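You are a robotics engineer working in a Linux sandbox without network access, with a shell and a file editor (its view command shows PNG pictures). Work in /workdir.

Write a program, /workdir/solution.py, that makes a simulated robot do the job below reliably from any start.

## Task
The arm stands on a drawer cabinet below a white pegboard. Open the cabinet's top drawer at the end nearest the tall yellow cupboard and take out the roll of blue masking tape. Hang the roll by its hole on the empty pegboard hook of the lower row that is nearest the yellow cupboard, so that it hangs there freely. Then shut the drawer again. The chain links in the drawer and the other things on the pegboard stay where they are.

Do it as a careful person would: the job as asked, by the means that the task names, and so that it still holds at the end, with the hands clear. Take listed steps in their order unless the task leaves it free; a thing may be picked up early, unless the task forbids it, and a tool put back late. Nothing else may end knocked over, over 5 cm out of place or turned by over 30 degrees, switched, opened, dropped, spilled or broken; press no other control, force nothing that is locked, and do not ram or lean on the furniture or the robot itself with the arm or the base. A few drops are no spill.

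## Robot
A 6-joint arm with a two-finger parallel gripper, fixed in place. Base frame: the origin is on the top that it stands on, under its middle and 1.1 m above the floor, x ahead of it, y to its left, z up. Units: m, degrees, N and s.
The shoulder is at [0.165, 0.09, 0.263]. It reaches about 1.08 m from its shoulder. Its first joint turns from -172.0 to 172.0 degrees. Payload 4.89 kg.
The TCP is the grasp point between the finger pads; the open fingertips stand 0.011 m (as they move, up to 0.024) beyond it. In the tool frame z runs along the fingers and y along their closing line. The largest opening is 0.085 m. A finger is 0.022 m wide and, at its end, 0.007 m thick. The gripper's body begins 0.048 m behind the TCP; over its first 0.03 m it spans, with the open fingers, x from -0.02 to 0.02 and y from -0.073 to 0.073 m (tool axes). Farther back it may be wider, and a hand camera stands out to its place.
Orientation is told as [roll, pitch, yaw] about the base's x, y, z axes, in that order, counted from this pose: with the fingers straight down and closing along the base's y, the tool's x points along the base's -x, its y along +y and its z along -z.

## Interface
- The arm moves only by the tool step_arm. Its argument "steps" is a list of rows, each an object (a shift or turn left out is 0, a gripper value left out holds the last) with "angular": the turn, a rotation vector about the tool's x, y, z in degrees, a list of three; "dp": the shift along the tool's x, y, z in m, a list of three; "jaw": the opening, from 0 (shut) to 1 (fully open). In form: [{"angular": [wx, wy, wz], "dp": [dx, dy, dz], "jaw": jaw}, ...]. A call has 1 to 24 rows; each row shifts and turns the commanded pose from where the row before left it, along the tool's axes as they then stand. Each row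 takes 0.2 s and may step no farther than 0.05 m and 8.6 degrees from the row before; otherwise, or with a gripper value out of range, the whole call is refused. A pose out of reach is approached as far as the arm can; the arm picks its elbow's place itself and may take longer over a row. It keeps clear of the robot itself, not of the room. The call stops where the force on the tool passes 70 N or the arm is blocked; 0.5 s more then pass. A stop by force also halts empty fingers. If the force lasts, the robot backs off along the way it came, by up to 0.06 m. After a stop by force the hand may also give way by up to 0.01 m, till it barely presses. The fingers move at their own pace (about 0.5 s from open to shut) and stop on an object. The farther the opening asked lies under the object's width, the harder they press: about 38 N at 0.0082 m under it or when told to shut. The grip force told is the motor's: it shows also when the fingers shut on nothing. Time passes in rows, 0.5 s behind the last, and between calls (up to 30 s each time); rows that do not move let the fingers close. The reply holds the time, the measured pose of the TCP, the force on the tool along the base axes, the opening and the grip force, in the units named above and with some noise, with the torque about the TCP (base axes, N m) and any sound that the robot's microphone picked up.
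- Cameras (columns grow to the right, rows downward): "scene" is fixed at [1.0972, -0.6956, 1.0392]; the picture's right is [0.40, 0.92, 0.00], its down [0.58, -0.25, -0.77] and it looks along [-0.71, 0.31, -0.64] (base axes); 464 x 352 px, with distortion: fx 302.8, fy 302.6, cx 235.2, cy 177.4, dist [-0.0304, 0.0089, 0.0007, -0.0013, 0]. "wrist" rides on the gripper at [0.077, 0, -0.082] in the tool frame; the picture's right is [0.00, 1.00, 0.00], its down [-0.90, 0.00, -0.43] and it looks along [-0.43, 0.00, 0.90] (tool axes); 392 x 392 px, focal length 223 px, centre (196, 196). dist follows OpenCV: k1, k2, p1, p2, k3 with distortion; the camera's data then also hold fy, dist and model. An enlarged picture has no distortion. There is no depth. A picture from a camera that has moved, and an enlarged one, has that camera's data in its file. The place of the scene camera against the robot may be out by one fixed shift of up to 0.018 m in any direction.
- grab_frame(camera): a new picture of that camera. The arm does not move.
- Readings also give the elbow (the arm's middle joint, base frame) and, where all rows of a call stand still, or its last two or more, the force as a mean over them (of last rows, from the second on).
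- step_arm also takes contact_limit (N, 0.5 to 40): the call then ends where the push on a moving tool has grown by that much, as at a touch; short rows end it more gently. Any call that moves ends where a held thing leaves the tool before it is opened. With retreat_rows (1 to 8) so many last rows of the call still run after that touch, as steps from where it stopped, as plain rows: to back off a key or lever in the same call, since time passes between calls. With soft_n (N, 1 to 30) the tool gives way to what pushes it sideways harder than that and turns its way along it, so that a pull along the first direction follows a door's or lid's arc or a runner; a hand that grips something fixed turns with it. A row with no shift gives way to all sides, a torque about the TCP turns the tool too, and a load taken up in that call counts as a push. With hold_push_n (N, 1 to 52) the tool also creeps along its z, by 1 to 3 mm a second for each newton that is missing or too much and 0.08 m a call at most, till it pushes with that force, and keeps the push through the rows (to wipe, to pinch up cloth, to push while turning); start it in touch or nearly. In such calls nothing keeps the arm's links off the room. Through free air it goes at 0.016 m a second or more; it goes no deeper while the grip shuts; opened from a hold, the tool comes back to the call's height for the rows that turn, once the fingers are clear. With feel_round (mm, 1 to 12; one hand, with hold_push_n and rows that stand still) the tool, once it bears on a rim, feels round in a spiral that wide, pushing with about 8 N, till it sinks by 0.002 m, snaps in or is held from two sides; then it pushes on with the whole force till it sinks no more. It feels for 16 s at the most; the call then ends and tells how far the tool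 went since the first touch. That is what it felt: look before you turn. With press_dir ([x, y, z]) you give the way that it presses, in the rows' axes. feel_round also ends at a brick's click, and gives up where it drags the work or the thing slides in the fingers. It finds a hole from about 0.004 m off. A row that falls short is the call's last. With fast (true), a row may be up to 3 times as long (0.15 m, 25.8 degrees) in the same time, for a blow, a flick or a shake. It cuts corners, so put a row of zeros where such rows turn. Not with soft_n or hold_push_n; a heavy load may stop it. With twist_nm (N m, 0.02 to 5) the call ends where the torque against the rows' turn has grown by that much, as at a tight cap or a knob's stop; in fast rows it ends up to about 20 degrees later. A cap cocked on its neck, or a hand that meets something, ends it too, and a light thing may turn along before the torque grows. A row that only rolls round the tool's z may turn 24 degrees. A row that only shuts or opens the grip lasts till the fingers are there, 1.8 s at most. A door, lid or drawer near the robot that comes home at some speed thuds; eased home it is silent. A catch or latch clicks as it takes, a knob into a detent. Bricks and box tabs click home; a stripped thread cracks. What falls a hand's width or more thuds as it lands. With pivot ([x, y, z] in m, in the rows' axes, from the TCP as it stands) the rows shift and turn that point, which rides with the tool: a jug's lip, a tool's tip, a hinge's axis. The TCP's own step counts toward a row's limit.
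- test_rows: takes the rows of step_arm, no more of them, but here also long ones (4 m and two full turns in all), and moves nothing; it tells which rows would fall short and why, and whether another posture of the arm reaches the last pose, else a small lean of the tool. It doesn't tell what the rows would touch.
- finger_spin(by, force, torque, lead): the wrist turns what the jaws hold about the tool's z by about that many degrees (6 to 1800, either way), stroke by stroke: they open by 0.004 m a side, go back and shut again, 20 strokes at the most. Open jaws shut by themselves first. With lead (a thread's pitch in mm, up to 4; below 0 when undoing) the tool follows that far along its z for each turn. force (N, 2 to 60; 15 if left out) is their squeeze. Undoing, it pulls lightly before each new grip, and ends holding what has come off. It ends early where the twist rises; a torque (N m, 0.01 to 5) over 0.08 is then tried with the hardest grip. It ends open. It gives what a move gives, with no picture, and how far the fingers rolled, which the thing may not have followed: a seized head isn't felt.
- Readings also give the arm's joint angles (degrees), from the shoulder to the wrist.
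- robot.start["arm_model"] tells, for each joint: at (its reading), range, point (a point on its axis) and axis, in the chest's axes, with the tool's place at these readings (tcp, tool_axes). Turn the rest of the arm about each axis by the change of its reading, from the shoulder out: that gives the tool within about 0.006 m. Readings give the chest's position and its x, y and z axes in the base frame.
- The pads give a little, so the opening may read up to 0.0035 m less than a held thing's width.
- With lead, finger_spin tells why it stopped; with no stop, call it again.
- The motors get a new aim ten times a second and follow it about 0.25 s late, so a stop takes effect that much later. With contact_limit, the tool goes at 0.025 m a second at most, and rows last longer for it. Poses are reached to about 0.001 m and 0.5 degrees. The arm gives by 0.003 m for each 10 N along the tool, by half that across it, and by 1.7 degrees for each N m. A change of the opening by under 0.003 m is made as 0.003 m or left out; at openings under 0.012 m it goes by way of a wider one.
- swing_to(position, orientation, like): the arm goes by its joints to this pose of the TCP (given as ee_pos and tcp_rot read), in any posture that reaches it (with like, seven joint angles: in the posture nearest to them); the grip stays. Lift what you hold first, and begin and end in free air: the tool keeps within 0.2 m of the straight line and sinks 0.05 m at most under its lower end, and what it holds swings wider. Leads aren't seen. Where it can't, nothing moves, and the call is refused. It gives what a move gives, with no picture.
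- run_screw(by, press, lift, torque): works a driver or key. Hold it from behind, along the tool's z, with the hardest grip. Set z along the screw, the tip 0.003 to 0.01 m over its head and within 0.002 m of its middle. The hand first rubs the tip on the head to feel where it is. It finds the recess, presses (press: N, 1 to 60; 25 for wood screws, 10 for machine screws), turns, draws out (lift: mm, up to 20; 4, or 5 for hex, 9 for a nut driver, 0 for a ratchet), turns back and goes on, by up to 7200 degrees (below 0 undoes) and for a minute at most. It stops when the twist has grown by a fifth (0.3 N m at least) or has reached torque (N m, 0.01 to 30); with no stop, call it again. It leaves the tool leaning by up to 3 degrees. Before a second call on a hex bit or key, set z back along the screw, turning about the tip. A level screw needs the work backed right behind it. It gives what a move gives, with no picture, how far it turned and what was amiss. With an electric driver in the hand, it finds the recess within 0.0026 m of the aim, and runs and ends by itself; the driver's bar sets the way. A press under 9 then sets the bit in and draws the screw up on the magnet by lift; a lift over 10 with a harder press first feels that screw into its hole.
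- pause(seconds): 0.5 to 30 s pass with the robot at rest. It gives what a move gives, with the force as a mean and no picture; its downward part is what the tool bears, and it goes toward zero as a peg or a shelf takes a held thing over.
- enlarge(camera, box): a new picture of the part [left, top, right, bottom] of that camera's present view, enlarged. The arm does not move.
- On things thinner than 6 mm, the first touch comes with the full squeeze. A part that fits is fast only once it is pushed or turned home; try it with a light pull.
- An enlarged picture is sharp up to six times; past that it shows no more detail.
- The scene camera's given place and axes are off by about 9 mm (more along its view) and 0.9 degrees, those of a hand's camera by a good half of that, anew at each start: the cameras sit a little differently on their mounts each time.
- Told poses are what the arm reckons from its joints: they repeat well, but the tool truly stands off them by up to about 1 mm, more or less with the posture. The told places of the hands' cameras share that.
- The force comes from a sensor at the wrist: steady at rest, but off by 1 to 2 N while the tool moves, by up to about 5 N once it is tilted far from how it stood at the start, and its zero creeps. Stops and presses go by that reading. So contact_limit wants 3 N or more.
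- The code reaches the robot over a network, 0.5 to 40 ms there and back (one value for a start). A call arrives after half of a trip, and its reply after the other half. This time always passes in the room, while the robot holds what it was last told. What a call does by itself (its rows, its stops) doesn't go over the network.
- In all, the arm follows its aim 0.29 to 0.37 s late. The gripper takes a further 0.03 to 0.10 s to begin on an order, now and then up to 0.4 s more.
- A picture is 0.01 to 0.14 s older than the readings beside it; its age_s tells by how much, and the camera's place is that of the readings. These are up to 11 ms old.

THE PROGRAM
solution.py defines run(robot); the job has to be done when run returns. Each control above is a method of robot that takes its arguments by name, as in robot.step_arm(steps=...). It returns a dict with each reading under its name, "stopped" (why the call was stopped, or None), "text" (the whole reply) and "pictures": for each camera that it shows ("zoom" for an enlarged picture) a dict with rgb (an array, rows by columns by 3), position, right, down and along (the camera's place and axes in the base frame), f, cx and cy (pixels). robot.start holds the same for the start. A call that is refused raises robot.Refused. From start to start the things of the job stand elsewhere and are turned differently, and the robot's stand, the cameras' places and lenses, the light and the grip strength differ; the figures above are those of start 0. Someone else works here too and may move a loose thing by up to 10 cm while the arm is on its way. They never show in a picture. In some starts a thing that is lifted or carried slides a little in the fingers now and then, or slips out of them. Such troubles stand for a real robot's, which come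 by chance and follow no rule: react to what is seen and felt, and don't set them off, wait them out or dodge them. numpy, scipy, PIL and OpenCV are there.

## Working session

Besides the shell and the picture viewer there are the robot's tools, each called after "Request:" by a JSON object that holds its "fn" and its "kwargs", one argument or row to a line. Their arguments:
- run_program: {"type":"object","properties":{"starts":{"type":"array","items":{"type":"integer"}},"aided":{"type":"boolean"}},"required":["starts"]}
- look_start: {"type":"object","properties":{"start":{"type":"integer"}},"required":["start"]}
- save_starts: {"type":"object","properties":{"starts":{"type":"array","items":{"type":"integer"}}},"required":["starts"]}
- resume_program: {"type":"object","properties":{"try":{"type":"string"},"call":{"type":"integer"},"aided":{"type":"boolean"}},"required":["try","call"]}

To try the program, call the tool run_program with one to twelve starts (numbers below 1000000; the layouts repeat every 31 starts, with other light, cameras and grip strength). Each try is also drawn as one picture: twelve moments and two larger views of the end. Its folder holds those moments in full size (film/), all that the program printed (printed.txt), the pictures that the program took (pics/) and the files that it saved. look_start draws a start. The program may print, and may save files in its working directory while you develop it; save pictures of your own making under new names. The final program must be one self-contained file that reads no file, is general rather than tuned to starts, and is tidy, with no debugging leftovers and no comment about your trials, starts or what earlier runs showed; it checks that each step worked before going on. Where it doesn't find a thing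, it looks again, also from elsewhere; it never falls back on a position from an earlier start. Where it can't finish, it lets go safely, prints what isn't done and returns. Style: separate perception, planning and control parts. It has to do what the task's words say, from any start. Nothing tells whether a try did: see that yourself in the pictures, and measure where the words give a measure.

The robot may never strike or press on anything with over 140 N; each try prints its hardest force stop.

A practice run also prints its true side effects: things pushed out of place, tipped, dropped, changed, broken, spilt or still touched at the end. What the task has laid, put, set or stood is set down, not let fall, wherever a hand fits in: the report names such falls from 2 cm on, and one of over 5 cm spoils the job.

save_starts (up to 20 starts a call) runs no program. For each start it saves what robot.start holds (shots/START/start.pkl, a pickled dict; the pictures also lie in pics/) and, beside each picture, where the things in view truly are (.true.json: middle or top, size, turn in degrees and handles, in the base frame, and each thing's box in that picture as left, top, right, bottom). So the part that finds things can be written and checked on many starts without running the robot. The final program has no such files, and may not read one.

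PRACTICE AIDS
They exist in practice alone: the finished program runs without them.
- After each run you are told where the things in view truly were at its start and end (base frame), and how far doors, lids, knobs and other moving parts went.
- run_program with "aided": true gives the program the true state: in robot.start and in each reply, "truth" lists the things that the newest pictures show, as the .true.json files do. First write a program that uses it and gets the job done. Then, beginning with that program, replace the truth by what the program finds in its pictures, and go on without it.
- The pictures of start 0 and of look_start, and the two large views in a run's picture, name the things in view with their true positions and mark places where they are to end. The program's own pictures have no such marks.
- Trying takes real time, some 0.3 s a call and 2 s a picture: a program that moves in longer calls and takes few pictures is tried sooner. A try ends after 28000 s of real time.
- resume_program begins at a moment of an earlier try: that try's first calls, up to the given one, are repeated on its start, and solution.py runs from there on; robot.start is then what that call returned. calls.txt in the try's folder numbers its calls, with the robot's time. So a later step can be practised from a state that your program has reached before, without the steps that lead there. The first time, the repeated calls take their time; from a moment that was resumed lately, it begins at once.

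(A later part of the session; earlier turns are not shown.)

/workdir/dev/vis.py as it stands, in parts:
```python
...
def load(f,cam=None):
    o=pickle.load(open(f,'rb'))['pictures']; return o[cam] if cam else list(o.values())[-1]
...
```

```bash
cd /workdir && cat dev/base.py && cat dev/e4.py && cat tmp/h.py
```

```text
import numpy as np, cv2, pickle
from scipy.spatial.transform import Rotation as Rot
np.set_printoptions(precision=4,suppress=True,linewidth=200)
R0=np.diag([-1.,1,-1])
Z=np.array([0,0,1.])
def unit(v):
    v=np.asarray(v,float); return v/np.linalg.norm(v)
def frame(z,x):
    z=unit(z); x=unit(x-np.dot(x,z)*z); return np.column_stack([x,np.cross(z,x),z])
CAMP=np.array([0.077,0,-0.0826]); CAMR=np.column_stack([[0,1,0],[-0.9027,0,-0.4302],[-0.4302,0,0.9027]])
def look(eye,target,up):
    a=unit(target-eye); d=-unit(up-np.dot(up,a)*a); r=np.cross(d,a)
    R=np.column_stack([r,d,a])@CAMR.T
    R=Rot.from_matrix(R).as_matrix()
    return eye-R@CAMP,R
class Arm:
    def __init__(s,robot):
        s.r=robot; s.take(robot.start); s.k=0
    def take(s,o):
        s.o=o; s.p=np.array(o['ee_pos']); s.R=Rot.from_euler('xyz',o['tcp_rot'],degrees=True).as_matrix()@R0
        s.f=np.array(o['contact_force']); return o
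    def rows(s,p,R,step=0.04,turn=7,jaw=None):
        rv=Rot.from_matrix(s.R.T@R).as_rotvec()
        n=int(max(1,np.ceil(np.linalg.norm(p-s.p)/step),np.ceil(np.degrees(np.linalg.norm(rv))/turn)))
        out=[]
        for i in range(n):
            Ri=s.R@Rot.from_rotvec(rv*i/n).as_matrix()
            r={'dp':(Ri.T@(p-s.p)/n).tolist(),'angular':np.degrees(rv/n).tolist()}
            if jaw is not None: r['jaw']=jaw
            out.append(r)
        return out
    def move(s,p,R=None,step=0.04,turn=7,jaw=None,tag='',**kw):
        R=s.R if R is None else R; p=np.array(p,float)
        rows=s.rows(p,R,step,turn,jaw)
        for i in range(0,len(rows),24):
            o=s.take(s.r.step_arm(steps=rows[i:i+24],**kw))
            if o['stopped']: break
        print(tag,'t',o['time_s'],'err',(s.p-p)*1000,np.degrees(Rot.from_matrix(s.R@R.T).as_rotvec()),'F',s.f,'T',o['torque'],'w',o['grip_width'],o['grasp_force'],'q',o['joint angles'],o['stopped'],list(o['pictures']))
        return o
    def jaw(s,j,**kw):
        o=s.take(s.r.step_arm(steps=[{'jaw':j}],**kw)); print('jaw',j,o['grip_width'],o['grasp_force'],s.f,s.p); return o
    def grab(s,name,cam='wrist',box=None):
        o=s.r.grab_frame(camera=cam) if box is None else s.r.enlarge(camera=cam,box=box)
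        pickle.dump(o,open(name+'.pkl','wb')); return o
class Kin:
    def __init__(s,start):
        m=start['arm_model']; k=[0,1,3,4,5,6]; c=np.array(start['chest position'])
        s.at=np.array(m['at'])[k]; s.rng=np.array(m['range'])[k]; s.pt=np.array(m['point'])[k]+c; s.ax=np.array([unit(m['axis'][i]) for i in k])
        s.tcp=np.array(m['tcp'])+c; s.R=Rot.from_matrix(np.array(m['tool_axes']).T).as_matrix()
    def fk(s,q,full=False):
        R=np.eye(3); t=np.zeros(3); P=[];A=[]
        for p,a,d in zip(s.pt,s.ax,np.radians(q-s.at)):
            P.append(R@p+t);A.append(R@a)
            Q=cv2.Rodrigues(a*d)[0]; t=t+R@(p-Q@p); R=R@Q
        if full: return R@s.tcp+t,R@s.R,np.array(P),np.array(A)
        return R@s.tcp+t,R@s.R
    def ik(s,p,R,q):
        q=np.array(q,float)
        for i in range(100):
            p1,R1,P,A=s.fk(q,True)
            e=np.r_[p-p1,0.3*Rot.from_matrix(R@R1.T).as_rotvec()]
            if np.linalg.norm(e)<1e-5: return q
            J=np.vstack([np.cross(A,p1-P).T,0.3*A.T])
            d=np.degrees(np.linalg.solve(J.T@J+1e-5*np.eye(6),J.T@e)); q+=d*min(1,10/np.abs(d).max())
        return None
def q6(o): return np.array(o['joint angles'])[[0,1,3,4,5,6]]
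def jrows(K,q0,q1,jaw=None):
    n=1
    while True:
        P=[K.fk(q0+(q1-q0)*i/n) for i in range(n+1)]
        rows=[{'dp':(a[1].T@(b[0]-a[0])).tolist(),'angular':np.degrees(Rot.from_matrix(a[1].T@b[1]).as_rotvec()).tolist()} for a,b in zip(P,P[1:])]
        if all(np.linalg.norm(r['dp'])<0.045 and np.linalg.norm(r['angular'])<8 for r in rows) and np.abs(q1-q0).max()/n<10: break
        n+=1
    if jaw is not None: rows[0]['jaw']=jaw
    return rows
def jmove(a,K,p,R,seed,jaw=None,tag=''):
    q=K.ik(p,R,seed); print(tag,'ik',q)
    rows=jrows(K,q6(a.o),q,jaw)
    for i in range(0,len(rows),24):
        o=a.take(a.r.step_arm(steps=rows[i:i+24]))
        if o['stopped'] or 'short' in o['text']: print(o['text'])
    print(' jerr',(a.p-p)*1000,q6(o)-q)
    return a.move(p,R,tag=tag)
def aik(K,p,R):
    pt=K.pt; l=K.ax[1]
    flat=lambda v: np.linalg.norm(v-(v@l)*l)
    a2=flat(pt[2]-pt[1]);a3=flat(pt[3]-pt[2]);d4=(pt[4]-pt[0])@l; d5=abs((K.tcp-pt[4])@K.ax[4]); d6=(K.tcp-pt[4])@K.ax[5]
    z=R[:,2]; W=p-d6*z-pt[0]
    q1=np.arctan2(W[1],W[0])-np.arcsin(d4/np.hypot(W[0],W[1]))
    e=np.array([np.cos(q1),np.sin(q1),0]); l=np.cross(Z,e)
    q5=np.arccos(z@l); phi=np.arctan2(-z@e,-z[2]); w=np.cos(phi)*e-np.sin(phi)*Z
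    W=W-d5*w; r,hh=W@e,W[2]; c=(r*r+hh*hh-a2*a2-a3*a3)/(2*a2*a3)
    if abs(c)>1: return None
    q3=np.arccos(c); q2=np.arctan2(r,hh)-np.arctan2(a3*np.sin(q3),a2+a3*c)
    q6=np.arctan2(R[:,0]@np.cross(z,-w),R[:,0]@-w)
    return np.degrees([q1,q2,q3,q2+q3-phi,q5,q6])
n=unit([1,1,0]); u=unit([1,-1,0]);B=np.column_stack([u,n,Z])
def hangR(yaw,roll,pitch=0):
    y,r,p=np.radians([yaw,roll,pitch])
    z=(-n*np.cos(y)+u*np.sin(y))*np.cos(p)-Z*np.sin(p)
    return frame(z,u*np.cos(r)+Z*np.sin(r))
def run(robot):
    a=Arm(robot)
    print(robot.start.keys())
    K=Kin(robot.start)
    o=a.grab('d0')
    T={t['name']:t for t in o['truth']}
    h=np.array(T['sixth left heavy drawer']['handles'][0]); k=np.array(T['bottom left tool board hook']['top'])
    for att in range(3):
        T={t['name']:t for t in o['truth']}
        c=np.array(T['masking tape']['centre']); top=c+0.0125*Z
        R=frame(-Z,-u); g=top-0.047*R[:,1]+0.003*Z
        jmove(a,K,g+0.06*Z,R,aik(K,g+0.2*Z,R),jaw=0.5)
        a.move(g-0.012*Z,R,step=0.003,contact_limit=4); print('floor',a.p)
        a.move(g,R)
        a.jaw(0)
        for i in range(8):
            o=a.take(robot.step_arm(steps=[{'dp':[0,0,-0.0125]}]*2)); print(a.p,o['grip_width'],o['grasp_force'],o['stopped'])
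            if o['stopped']: break
        o=a.grab(f'held1{att}'); print(o['truth'])
        if a.o['grip_width']>0.01: break
    R=hangR(15,30); p=k+0.1*n-0.047*R[:,1]
    a.move(a.p-0.25*n+0.2*Z)
    jmove(a,K,p,R,aik(K,p,R)); o=a.grab('held2'); print(o['truth'])
    R=hangR(4,10)
    ctr=k-0.005*n+0.003*Z
    off=-0.047*R[:,1]-0.0155*R[:,2]
    jmove(a,K,ctr+off+0.07*n,R,q6(a.o)); o=a.grab('held3'); print(o['truth'])
    a.move(ctr+off,R,step=0.01,contact_limit=4); o=a.grab('held4');print(robot.pause(seconds=1)['text'])
    o=a.move(a.p-0.045*Z,R,step=0.002,contact_limit=3); print(o['text']); o=a.grab('held5'); print(o['truth'])
    a.jaw(0.4); o=a.grab('rel0'); print(o['truth'])
    a.move(a.p-0.08*R[:,2],R,step=0.01); o=a.grab('rel1'); print(o['truth'])
import pickle,time,json,glob,sys
DEBUG={}
exec(open('/workdir/dev/p1.py').read())
np.set_printoptions(precision=4,suppress=True,linewidth=200)
CAMP=np.array([0.077,0,-0.0826]); CAMR=np.column_stack([[0,1,0],[-0.9027,0,-0.4302],[-0.4302,0,0.9027]])
n=unit([1,1,0]); u=unit([1,-1,0]); B=np.column_stack([u,n,UP])
def mk(pic,opening=0.085,mount=None):
    R=np.column_stack([pic['right'],pic['down'],pic['along']])@CAMR.T
    return View(pic,(pic['position']-R@CAMP,R),opening,mount)
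def ld(f,opening=0.085,mount=None):
    if f.endswith('.png'):
        pic={k:(np.array(v) if isinstance(v,list) else v) for k,v in json.load(open(f[:-3]+'json')).items()}; pic['rgb']=cv2.imread(f)[...,::-1].copy()
    else: pic=list(pickle.load(open(f,'rb'))['pictures'].values())[-1]
    return mk(pic,opening,mount)
def tile(ims,cols,out='/workdir/tmp/m.png',s=1):
    ims=[np.clip(i if i.ndim==3 else np.dstack([i]*3),0,255).astype(np.uint8) for i in ims]
    while len(ims)%cols: ims.append(ims[0]*0)
    cv2.imwrite(out,cv2.resize(np.vstack([np.hstack(ims[i:i+cols]) for i in range(0,len(ims),cols)])[...,::-1],None,fx=s,fy=s))
def drawroll(v,r):
    im=v.rgb.copy(); im[~v.free]=im[~v.free]*0.7+(60,0,0)
    if r:
        for p in v.project(roll_rims(r,spokes(r.axis,60),v)[0]): cv2.circle(im,tuple(int(round(x)) for x in p),1,(0,255,0),-1)
    return im
```

```bash
cd /workdir && cat tmp/t1.py tmp/mont.py tmp/pr.py; python3 -c "
import pickle
s=pickle.load(open('shots/0/start.pkl','rb'))
for k,v in s.items():
    if k=='pictures': print(k,{a:{x:(y if x!='rgb' else y.shape) for x,y in b.items()} for a,b in v.items()})
    else: print(k,v)
"; ls runs/007_start2 runs/007_start2/* runs/005_start0 runs/006_start2; cat shots/0/pics/*true.json | head -c 6000
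```

```text
exec(open('tmp/h.py').read())
for s in range(40):
    v=ld(f'shots/{s}/start.pkl'); t=time.time()
    h=np.array(json.load(open(f'shots/{s}/pics/000_scene.true.json'))['things'][0]['handles'][0])@B
    b=cupboard_bearing([v]); c=None if b is None else find_cabinet([v],b)
    print(s,None if b is None else round(np.degrees(np.arctan2(b@n,b@u))),None if c is None else np.array([np.degrees(np.arctan2(c.along@n,c.along@u)),c.out@n,c.point(c.end,c.front,0)@u-h[0],c.point(c.end,c.front,0)@n-h[1],c.front-c.back,time.time()-t]))
ims=[]
for s in range(3):
    R=f'runs/005_start{s}/'
    vs=[ld(f'shots/{s}/start.pkl')]+[ld(R+f'{k}.pkl') for k in ['cal3','cal1','cal2']]
    c=find_cabinet(vs[1:2],u); print(c)
    t=time.time(); m=calibrate_mount(vs,c); print(m[:3]*1000,np.degrees(m[3:]),time.time()-t)
    c=find_cabinet([v.remounted(m) for v in vs[1:]],u); print(c)
    bv=[ld(R+f'board{k}.pkl',mount=m) for k in (1,2)]
    t=time.time(); c.back=find_board(bv,c); print(c.back,time.time()-t)
    foot=find_empty_hook(bv,c); print(foot@B)
    t=time.time(); hk=fit_hook([ld(R+f'hook{k}z.pkl',mount=m) for k in (1,2,3)],c,foot); print(hk and (hk.root@B,hk.bend@B,hk.tip@B,hk.half_gap),DEBUG['overlap'],time.time()-t)
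    ims+=[np.dstack([(a+1)*127,(a+1)*127,b*255]) for a,b in zip(DEBUG['marks'],DEBUG['outl'])]
    h=find_handle([ld(R+f'handle{k}.pkl',mount=m) for k in (1,2)],c,c.front+np.arange(0.015,0.07,0.002)); print('handle',None if h is None else h@B,DEBUG['hl'],DEBUG['hr'])
    v=ld(R+'drawer1.pkl',mount=m); t=time.time()
    g=c.point(*np.meshgrid(np.arange(c.end-.5,c.end,.006),np.arange(c.front,c.front+.33,.006)),-0.115).reshape(-1,3)
    r=find_roll(v,Roll(UP,UP),g,leaning(UP,(30,60,90))); print(r,DEBUG['support'],time.time()-t)
    ims+=[drawroll(v,r),v.rgb*(1+clutter_map(v)[...,None]*(2,0,0))]
v2=ld('runs/006_start2/pre1.pkl',0.042,m); r=fit_roll([v,v2],r,True); print(r,DEBUG['support']); ims.append(drawroll(v2,r))
for f,w in [('held10',.0195),('held3',.0195),('held5',.0195),('rel1',.0346)]:
    v=ld(f'runs/007_start2/{f}.pkl',w,m)
    g=replace(r,face=np.array([0,0.047,0.003+0.08*(f=='rel1')]),axis=-UP).placed(*v.tool)
    q=fit_roll([v],g); print(f,q and (q.middle,q.axis@B,q.seen_from(*v.tool)),DEBUG['support']); ims.append(drawroll(v,q))
tile(ims,5)
import sys,glob,pickle,numpy as np
from PIL import Image, ImageDraw
def mont(files,out,cols=3,scale=1.5):
    ims=[]
    for f in files:
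        if f.endswith('.pkl'):
            o=pickle.load(open(f,'rb')); im=Image.fromarray(list(o['pictures'].values())[0]['rgb'])
        else: im=Image.open(f).convert('RGB')
        im=im.resize((int(im.width*scale),int(im.height*scale)),Image.LANCZOS)
        ImageDraw.Draw(im).text((5,5),'/'.join(f.replace('pics/','').split('/')[-2:]),fill='red',font_size=16)
        ims.append(im)
    W=max(i.width for i in ims);H=max(i.height for i in ims)
    M=Image.new('RGB',(W*cols,H*((len(ims)+cols-1)//cols)))
    for j,i in enumerate(ims): M.paste(i,((j%cols)*W,(j//cols)*H))
    M.save(out)
if __name__=='__main__':
    mont(sys.argv[3:],'/workdir/tmp/m.png',int(sys.argv[1]),float(sys.argv[2]))
import sys
for l in open(sys.argv[1]+'/printed.txt'):
    if l.startswith('[{'):
        print([t for t in eval(l) if t['name']=='masking tape'])
    elif not l.startswith(('chest','elbow','joint')): print(l.rstrip()[:340])
stopped None
text time_s: 0.0
ee_pos: [0.3598, -0.1448, 0.7344]
tcp_rot: [0.0, 0.0, 0.1]
contact_force: [0.0, 0.0, 0.0]
torque: [0.0, 0.0, 0.0]
grip_width: 0.0853
grasp_force: 0.1
joint angles: [-49.5, -7.6, 0.0, 49.4, 41.8, 90.0, -49.6]
elbow: [0.0289, 0.0471, 0.684]
chest position: [0.0, 0.0002, 0.2628]
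chest axes: [[1.0, 0.0002, 0.0], [-0.0002, 1.0, 0.0], [0.0, 0.0, 1.0]]
time_s 0.0
ee_pos [0.3598, -0.1448, 0.7344]
tcp_rot [0.0, 0.0, 0.1]
contact_force [0.0, 0.0, 0.0]
torque [0.0, 0.0, 0.0]
grip_width 0.0853
grasp_force 0.1
joint angles [-49.5, -7.6, 0.0, 49.4, 41.8, 90.0, -49.6]
elbow [0.0289, 0.0471, 0.684]
chest position [0.0, 0.0002, 0.2628]
chest axes [[1.0, 0.0002, 0.0], [-0.0002, 1.0, 0.0], [0.0, 0.0, 1.0]]
pictures {'scene': {'position': array([ 1.0972, -0.6956,  1.0392]), 'right': array([0.3988, 0.917 , 0.    ]), 'down': array([ 0.5842, -0.2541, -0.7708]), 'along': array([-0.7069,  0.3074, -0.6371]), 'f': 302.8, 'cx': 235.2, 'cy': 177.4, 'fy': 302.6, 'dist': array([-0.0304,  0.0089,  0.0007, -0.0013,  0.    ]), 'model': 'radial', 'age_s': 0.022, 'rgb': (352, 464, 3)}, 'wrist': {'position': array([ 0.2829, -0.1451,  0.8173]), 'right': array([ 6.e-04,  1.e+00, -6.e-04]), 'down': array([ 9.027e-01, -3.000e-04,  4.303e-01]), 'along': array([ 4.303e-01, -8.000e-04, -9.027e-01]), 'f': 222.9, 'cx': 196.0, 'cy': 196.0, 'age_s': 0.02, 'rgb': (392, 392, 3)}}
arm_model {'at': [-49.52, -7.63, 0.0, 49.4, 41.78, 89.98, -49.56], 'range': [[-170.0, 170.0], [-95.0, 112.0], [0.0, 0.0], [2.0, 164.0], [-66.0, 273.0], [-170.0, 170.0], [-175.0, 175.0]], 'point': [[0.06, 0.0, 0.0], [0.165, 0.0896, 0.0], [0.165, 0.0896, 0.0], [0.0287, 0.0475, 0.4213], [0.1982, -0.1511, 0.7137], [0.2948, -0.0687, 0.7137], [0.3598, -0.1447, 0.6137]], 'axis': [[0.0, 0.0, 1.0], [0.7606, 0.6492, 0.0], [0.0, 0.0, 0.0], [0.7606, 0.6492, 0.0], [-0.7606, -0.6492, 0.0], [-0.6492, 0.7606, -0.0004], [0.0006, 0.0, -1.0]], 'slides': [False, False, False, False, False, False, False], 'tcp': [0.3598, -0.1447, 0.4716], 'tool_axes': [[-1.0, -0.0008, -0.0006], [-0.0008, 1.0, 0.0], [0.0006, 0.0, -1.0]]}
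runs/007_start2/calls.txt
runs/007_start2/d0.pkl
runs/007_start2/film.png
runs/007_start2/held10.pkl
runs/007_start2/held2.pkl
runs/007_start2/held3.pkl
runs/007_start2/held4.pkl
runs/007_start2/held5.pkl
runs/007_start2/printed.txt
runs/007_start2/rel0.pkl
runs/007_start2/rel1.pkl
runs/007_start2/solution.py

runs/005_start0:
board1.pkl
board2.pkl
cal1.pkl
cal2.pkl
cal3.pkl
calls.txt
drawer1.pkl
film
film.png
grip0.pkl
grip1.pkl
handle1.pkl
handle2.pkl
hook1.pkl
hook1z.pkl
hook2.pkl
hook2z.pkl
hook3.pkl
hook3z.pkl
pics
printed.txt
scene.pkl
solution.py

runs/006_start2:
calls.txt
d0.pkl
film
film.png
held0.pkl
held1.pkl
held2.pkl
held3.pkl
held4.pkl
held5.pkl
pics
pre0.pkl
pre1.pkl
pre2.pkl
printed.txt
rel0.pkl
rel1.pkl
solution.py

runs/007_start2:
calls.txt
d0.pkl
film
film.png
held10.pkl
held2.pkl
held3.pkl
held4.pkl
held5.pkl
pics
printed.txt
rel0.pkl
rel1.pkl
solution.py

runs/007_start2/film:
00_59s.png
01_65s.png
02_65s.png
03_71s.png
04_76s.png
05_82s.png
06_82s.png
07_90s.png
08_98s.png
09_105s.png
10_105s.png
11_108s.png

runs/007_start2/pics:
062_wrist.json
062_wrist.png
080_wrist.json
080_wrist.png
086_wrist.json
086_wrist.png
089_wrist.json
089_wrist.png
092_wrist.json
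092_wrist.png
096_wrist.json
096_wrist.png
098_wrist.json
098_wrist.png
100_wrist.json
100_wrist.png
{"time_s": 0.0, "things": [{"name": "sixth left heavy drawer", "centre": [0.437, -0.426, -0.099], "handles": [[0.569, -0.294, -0.06]], "moves": "slides", "axis": [0.71, 0.71, 0.0], "now": 0.0, "shut_open": [0.0, 0.35], "box": [242, 240, 283, 351]}, {"name": "bottom left tool board hook", "top": [0.266, -0.75, 0.622], "size": [0.006, 0.025], "yaw": 135.0}]}{"time_s": 0.0, "things": [{"name": "sixth left heavy drawer", "centre": [0.437, -0.426, -0.099], "handles": [[0.569, -0.294, -0.06]], "moves": "slides", "axis": [0.71, 0.71, 0.0], "now": 0.0, "shut_open": [0.0, 0.35], "box": [138, 144, 176, 183]}, {"name": "bottom left tool board hook", "top": [0.266, -0.75, 0.622], "size": [0.006, 0.025], "yaw": 135.0}]}
```

View /workdir/start0/pics/000_scene.png

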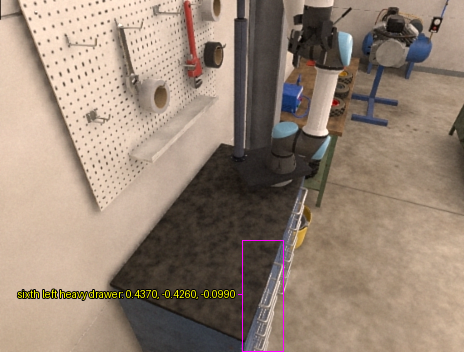

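View /workdir/runs/007_start2/film.png

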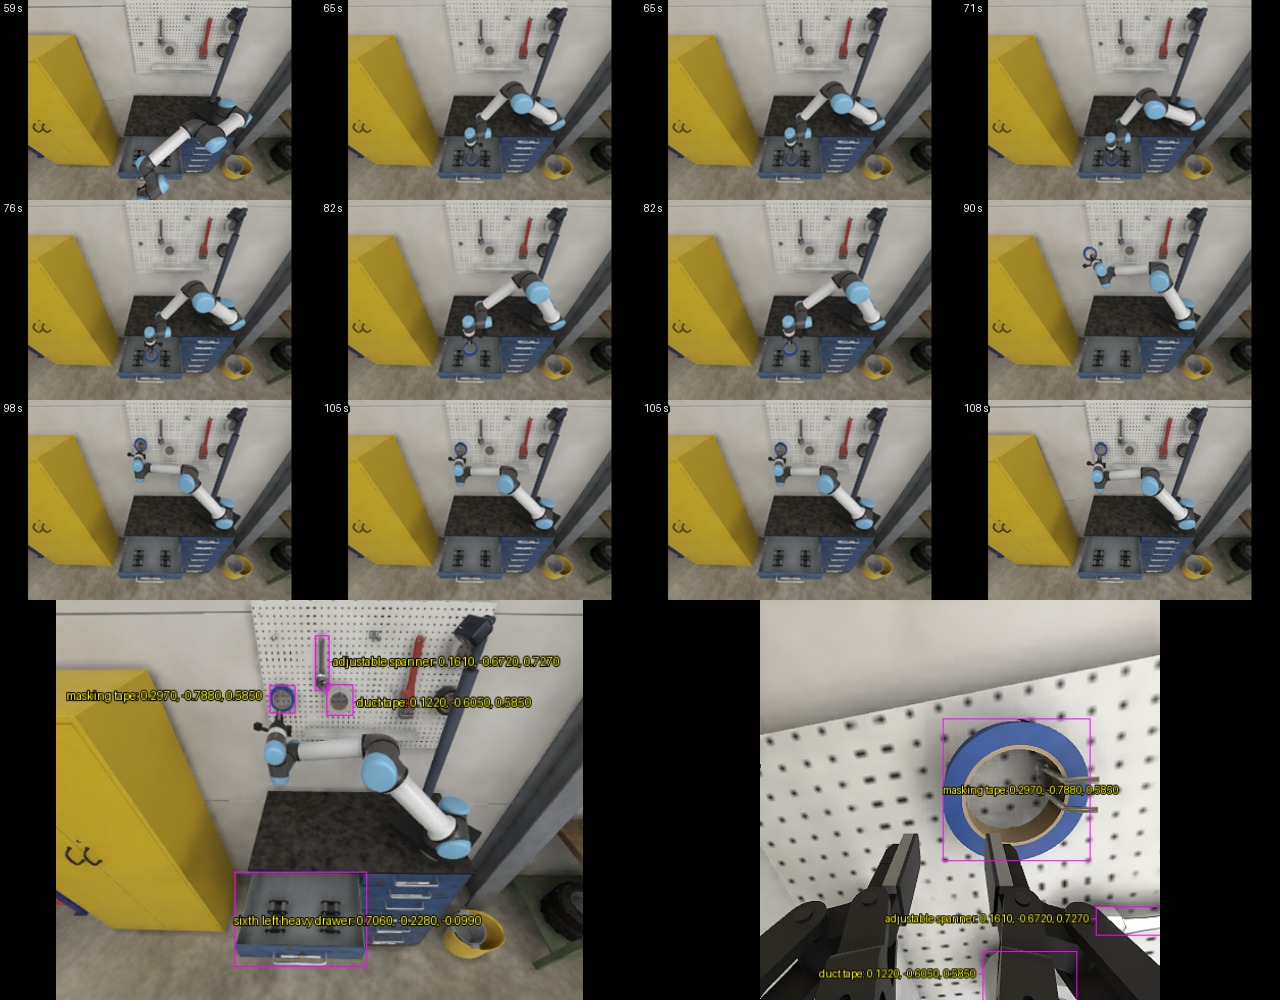

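```bash
cd /workdir && R=runs/005_start1; python3 tmp/mont.py 5 0.95 $R/cal1.pkl $R/cal2.pkl $R/cal3.pkl $R/board1.pkl $R/board2.pkl $R/hook1.pkl $R/hook1z.pkl $R/hook2z.pkl $R/hook3z.pkl $R/handle1.pkl $R/handle2.pkl $R/grip0.pkl $R/grip1.pkl $R/drawer1.pkl runs/006_start2/pre1.pkl; cat dev/e2.py; cat $R/printed.txt | cut -c1-260 | head -60
```

```text
n=unit([1,1,0]); u=unit([1,-1,0]);B=np.column_stack([u,n,Z])
def plan(h,k):
    c=h-0.25*n+0.06*Z
    L=lambda o,e,t,up: look(o+B@e,o+B@t,B@up)
    return [
    ('board1',*L(k,(-.2,.3,.18),(-.1,-.08,.0),(1,0,0))),
    ('board2',*L(k,(-.12,.3,.05),(-.1,-.08,.0),(1,0,0))),
    ('hook1',*L(k,(0,.18,.02),(0,-.04,0),(1,0,0))),
    ('hook2',*L(k,(-.03,.15,.16),(0,-.04,0),(1,0,0.3))),
    ('hook3',*L(k,(-.09,.2,.0),(0,-.04,0),(1,0,0))),
    ('cal1',*L(c,(0.05,0,.45),(.02,0,0),(0,1,0))),
    ('cal2',*L(c,(-.05,0,.4),(-.05,0,0),(-1,0,0))),
    ('cal3',*L(c,(0,.15,.3),(0,.05,0),(0,-1,0))),
    ('handle1',*L(h,(0,.03,.25),(0,0,0),(0,-1,0))),
    ('handle2',*L(h,(0,.12,.2),(0,0,0),(0,-1,0))),
    ]
def run(robot):
    a=Arm(robot); K=Kin(robot.start)
    T={t['name']:t for t in robot.start['truth']}
    h=np.array(T['sixth left heavy drawer']['handles'][0]); k=np.array(T['bottom left tool board hook']['top'])
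    if a.p@n<h@n-0.25: a.move(a.p+n*(h@n-0.25-a.p@n))
    for name,p,R in plan(h,k):
        jmove(a,K,p,R,aik(K,p,R),tag=name); a.grab(name)
        if name.startswith('hook'): a.grab(name+'z',box=[131,131,261,261])
    z=-Z*np.cos(np.radians(30))-n*np.sin(np.radians(30)); R=frame(z,-u)
    jmove(a,K,h-0.07*z,R,[-30,50,90,140,120,10],jaw=0.47)
    a.move(h,R,step=0.01,contact_limit=8); a.grab('grip0')
    a.jaw(0); a.grab('grip1')
    for d in [0.01,0.03,0.1,0.2,0.3,0.33]:
        a.move(h+d*n,R,step=0.015,tag=f'pull{d}')
    a.jaw(0.47); a.move(a.p-0.1*z,R)
    c=h+0.33*n-0.2*n-0.08*Z
    jmove(a,K,*look(c+0.45*Z+0.1*n,c+0.12*n,-n),[-25,40,90,100,120,-60],jaw=1); o=a.grab('drawer1'); print(o['truth'])
    a.grab('scene',cam='scene')
board1 ik [-76.336  -10.1205  91.418  151.013  105.9448 112.3512]
 jerr [-0.4828 -0.331   1.5155] [-0.164  -0.0795 -0.218  -0.313  -0.3448 -0.0512]
board1 t 7.7 err [0.6172 0.869  0.1155] [ 0.0634  0.0709 -0.3462] F [1.6 1.3 0.3] T [-0.23, 0.15, -0.14] w 0.0851 0.2 q [-76.0, -10.1, 0.0, 91.4, 150.9, 106.5, 112.5] None []
board2 ik [-65.7696   6.7181  97.831  185.9094 130.2278  99.1965]
 jerr [-0.3192 -0.3701 -0.6393] [-0.2304 -0.1181  0.369   0.6906 -0.5278 -0.0965]
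board2 t 10.1 err [ 0.2808 -0.9701  0.4607] [-0.0169  0.2821 -0.1685] F [1.5 0.5 0.7] T [-0.17, 0.08, -0.14] w 0.0851 0.1 q [-65.7, 6.9, 0.0, 97.6, 186.0, 130.5, 98.9] None []
hook1 ik [-71.5701  27.7937  74.9415 186.8054 127.703   95.8771]
 jerr [-0.1189 -0.366  -0.3501] [-0.0299 -0.0937 -0.0415 -0.5054 -0.003   0.1229]
hook1 t 12.5 err [ 0.4811  0.434  -0.6501] [-0.0819 -0.2551  0.0107] F [2.  0.9 0.4] T [-0.22, 0.08, -0.17] w 0.0851 0.1 q [-71.5, 27.7, 0.0, 75.1, 186.9, 127.7, 96.2] None []
hook2 ik [-77.6906  17.889   62.5647 140.6351 108.2023 134.3401]
 jerr [-0.352  -0.9455 -0.5473] [-0.1094  0.111   0.0353  0.2649 -0.0023 -0.2401]
hook2 t 15.3 err [-0.452   0.5545  0.5527] [-0.148   0.1691  0.125 ] F [1.1 0.1 0.4] T [-0.13, 0.12, -0.09] w 0.0851 0.1 q [-77.7, 17.8, 0.0, 62.7, 140.9, 108.2, 134.1] None []
hook3 ik [-81.478   16.474   95.8002 202.2748  97.4797  90.0005]
 jerr [ 0.5106  0.1192 -0.1   ] [ 0.178   0.026  -0.1002 -0.1748  0.6203 -0.0005]
hook3 t 18.4 err [ 0.3106  0.2192 -0.4   ] [0.2    0.0037 0.0629] F [ 1.7  1.  -0.1] T [-0.27, 0.1, -0.22] w 0.0851 0.0 q [-81.5, 16.4, 0.0, 95.9, 202.1, 97.3, 90.0] None []
cal1 ik [-78.4854  33.5477  60.2739  76.1221  70.9917  54.3872]
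 jerr [0.3103 0.1902 1.9532] [-0.0146 -0.2477  0.1261  0.2779 -0.0917  0.1128]
cal1 t 23.2 err [ 0.3103 -0.2098 -0.4468] [ 0.507  -0.0456 -0.1216] F [-0.3 -0.5 -1.5] T [0.18, -0.04, -0.07] w 0.0851 0.1 q [-78.5, 33.9, 0.0, 59.8, 75.4, 70.8, 54.4] None []
cal2 ik [-67.5477  33.0036  67.0216  76.2698  99.494  -20.5481]
 jerr [-0.7915 -0.8551 -0.0083] [-0.0523 -0.1036  0.1784  0.3302  0.106  -0.1519]
cal2 t 27.2 err [ 0.1085 -0.2551 -0.1083] [-0.1919 -0.0642  0.0429] F [ 0.5 -0.5  0.9] T [0.04, 0.01, -0.04] w 0.0851 0.1 q [-67.5, 32.9, 0.0, 67.2, 76.6, 99.6, -20.6] None []
cal3 ik [-41.8741  32.5278  97.9858 127.5099 133.8317 -85.665 ]
 jerr [-0.3995  0.3005 -0.091 ] [-0.0259 -0.0278 -0.0858 -0.4099  0.0683  0.365 ]
cal3 t 31.6 err [ 0.0005 -0.4995 -0.391 ] [-0.0088  0.1103  0.2306] F [0.8 0.  1.2] T [-0.03, -0.02, -0.01] w 0.0851 0.0 q [-41.9, 32.6, 0.0, 98.0, 127.7, 133.9, -85.9] None []
handle1 ik [-31.8347  42.9016  91.9563 126.6588 121.3739 -74.5288]
 jerr [ 0.3072  0.6072 -0.0275] [ 0.1347 -0.0016  0.2437  0.3412  0.2261 -0.0712]
handle1 t 34.2 err [0.1072 0.3072 0.1725] [ 0.2389 -0.3602 -0.2468] F [ 0.2 -0.9  1.2] T [0.09, -0.05, 0.01] w 0.0851 0.1 q [-31.9, 42.7, 0.0, 92.1, 126.8, 121.0, -74.4] None []
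handle2 ik [-22.7744  57.5579  77.5    105.3637 140.4821 -53.5256]
 jerr [ 0.2258 -0.5742 -0.5755] [-0.0256  0.1421 -0.2    -0.3637  0.1179 -0.1744]
handle2 t 36.7 err [-0.5742 -0.0742 -0.2755] [0.1225 0.3444 0.0995] F [ 0.9 -0.1  1.6] T [-0.03, -0.07, -0.03] w 0.0851 0.1 q [-22.8, 57.6, 0.0, 77.5, 105.1, 140.5, -53.7] None []
 ik [-33.8923  49.8196  93.8822 137.3565 119.3801  12.7722]
 jerr [0.7513 0.2513 0.7782] [-0.0077 -0.1196  0.1178  0.3435 -0.0801  0.3278]
 t 40.7 err [-0.0487 -0.7487 -0.3218] [ 0.2123 -0.0703  0.1998] F [0.8 0.  1. ] T [-0.03, 0.03, 0.01] w 0.0405 0.1 q [-34.0, 49.8, 0.0, 93.9, 137.6, 119.2, 12.4] None []
 t 44.2 err [-0.3  1.   0.1] [-0.1407  0.2832 -0.2997] F [ 0.9 -0.1  1.5] T [0.02, 0.0, -0.01] w 0.0405 0.1 q [-36.8, 56.1, 0.0, 94.7, 145.8, 119.9, 9.8] None []
jaw 0 0.0116 30.5 [-1.2 -1.8  3. ] [ 0.568  -0.3648 -0.0593]
pull0.01 t 46.3 err [-4.5711 -3.2711  0.5   ] [-0.0707  0.3536  0.0005] F [-16.2  -9.5   7.4] T [0.24, 0.31, -0.05] w 0.0116 30.8 q [-36.5, 56.1, 0.0, 94.4, 145.4, 119.9, 9.9] None []
pull0.03 t 47.3 err [2.9868 4.3868 0.8   ] [0.1414 0.1414 0.    ] F [-7.4  1.8  7.9] T [0.12, 0.22, -0.02] w 0.0116 30.7 q [-33.9, 56.5, 0.0, 92.4, 142.3, 119.4, 12.8] None []
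pull0.1 t 49.0 err [-0.0107  0.6893  0.5   ] [ 0.2831 -0.2826  0.1   ] F [-9.2  4.1  9.4] T [0.17, 0.3, 0.02] w 0.0116 30.9 q [-28.5, 58.0, 0.0, 87.2, 136.1, 118.3, 18.7] None []
pull0.2 t 51.1 err [-0.4214  0.5786  0.5   ] [0.0706 0.0708 0.1   ] F [-11.2   6.    9.2] T [0.17, 0.25, -0.05] w 0.0116 31.2 q [-20.9, 61.9, 0.0, 75.7, 124.4, 117.1, 27.2] None []
pull0.3 t 53.3 err [0.468 1.268 0.4  ] [0.0707 0.2121 0.0002] F [-14.1   8.9  11.1] T [0.24, 0.2, 0.17] w 0.0116 30.4 q [-14.2, 68.3, 0.0, 59.8, 111.4, 115.4, 34.5] None []
pull0.33 t 54.4 err [-0.6452  0.2548  0.2   ] [ 0.0708 -0.0706  0.1   ] F [-15.5  10.   13.2] T [0.16, 0.22, 0.09] w 0.0116 30.9 q [-12.5, 70.5, 0.0, 54.5, 108.0, 114.9, 36.2] None []
jaw 0.47 0.0401 0.0 [ 0.3 -0.5  1. ] [ 0.8017 -0.1313 -0.0598]
 t 57.3 err [ 1.9447 -3.1553 -2.1025] [-0.5679 -0.847  -0.2982] F [ 0.9 -0.2  1.1] T [0.01, 0.03, -0.03] w 0.0401 0.1 q [-9.7, 68.5, 0.0, 44.5, 95.4, 114.4, 39.7] None []
 ik [-18.029   43.4481  65.2727  97.858  110.3217 -61.0776]
 jerr [ 0.1845 -0.6155 -0.323 ] [-0.071   0.1519 -0.3727 -0.458  -0.2217 -0.0224]
 t 61.3 err [ 1.0845  0.3845 -0.223 ] [-0.387   0.1278 -0.1215] F [0.6 0.1 0.3] T [-0.04, 0.06, 0.01] w 0.0851 0.1 q [-17.9, 43.7, 0.0, 65.0, 97.6, 110.7, -60.7] None []
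[{'name': 'sixth left heavy drawer', 'centre': [0.67, -0.263, -0.099], 'handles': [[0.802, -0.131, -0.06]], 'moves': 'slides', 'axis': [0.71, 0.71, 0.0], 'now': 0.3308, 'shut_open': [0.0, 0.35]}, {'name': 'masking tape', 'centre': [0.665, -0.268, -0.12], 'size
```

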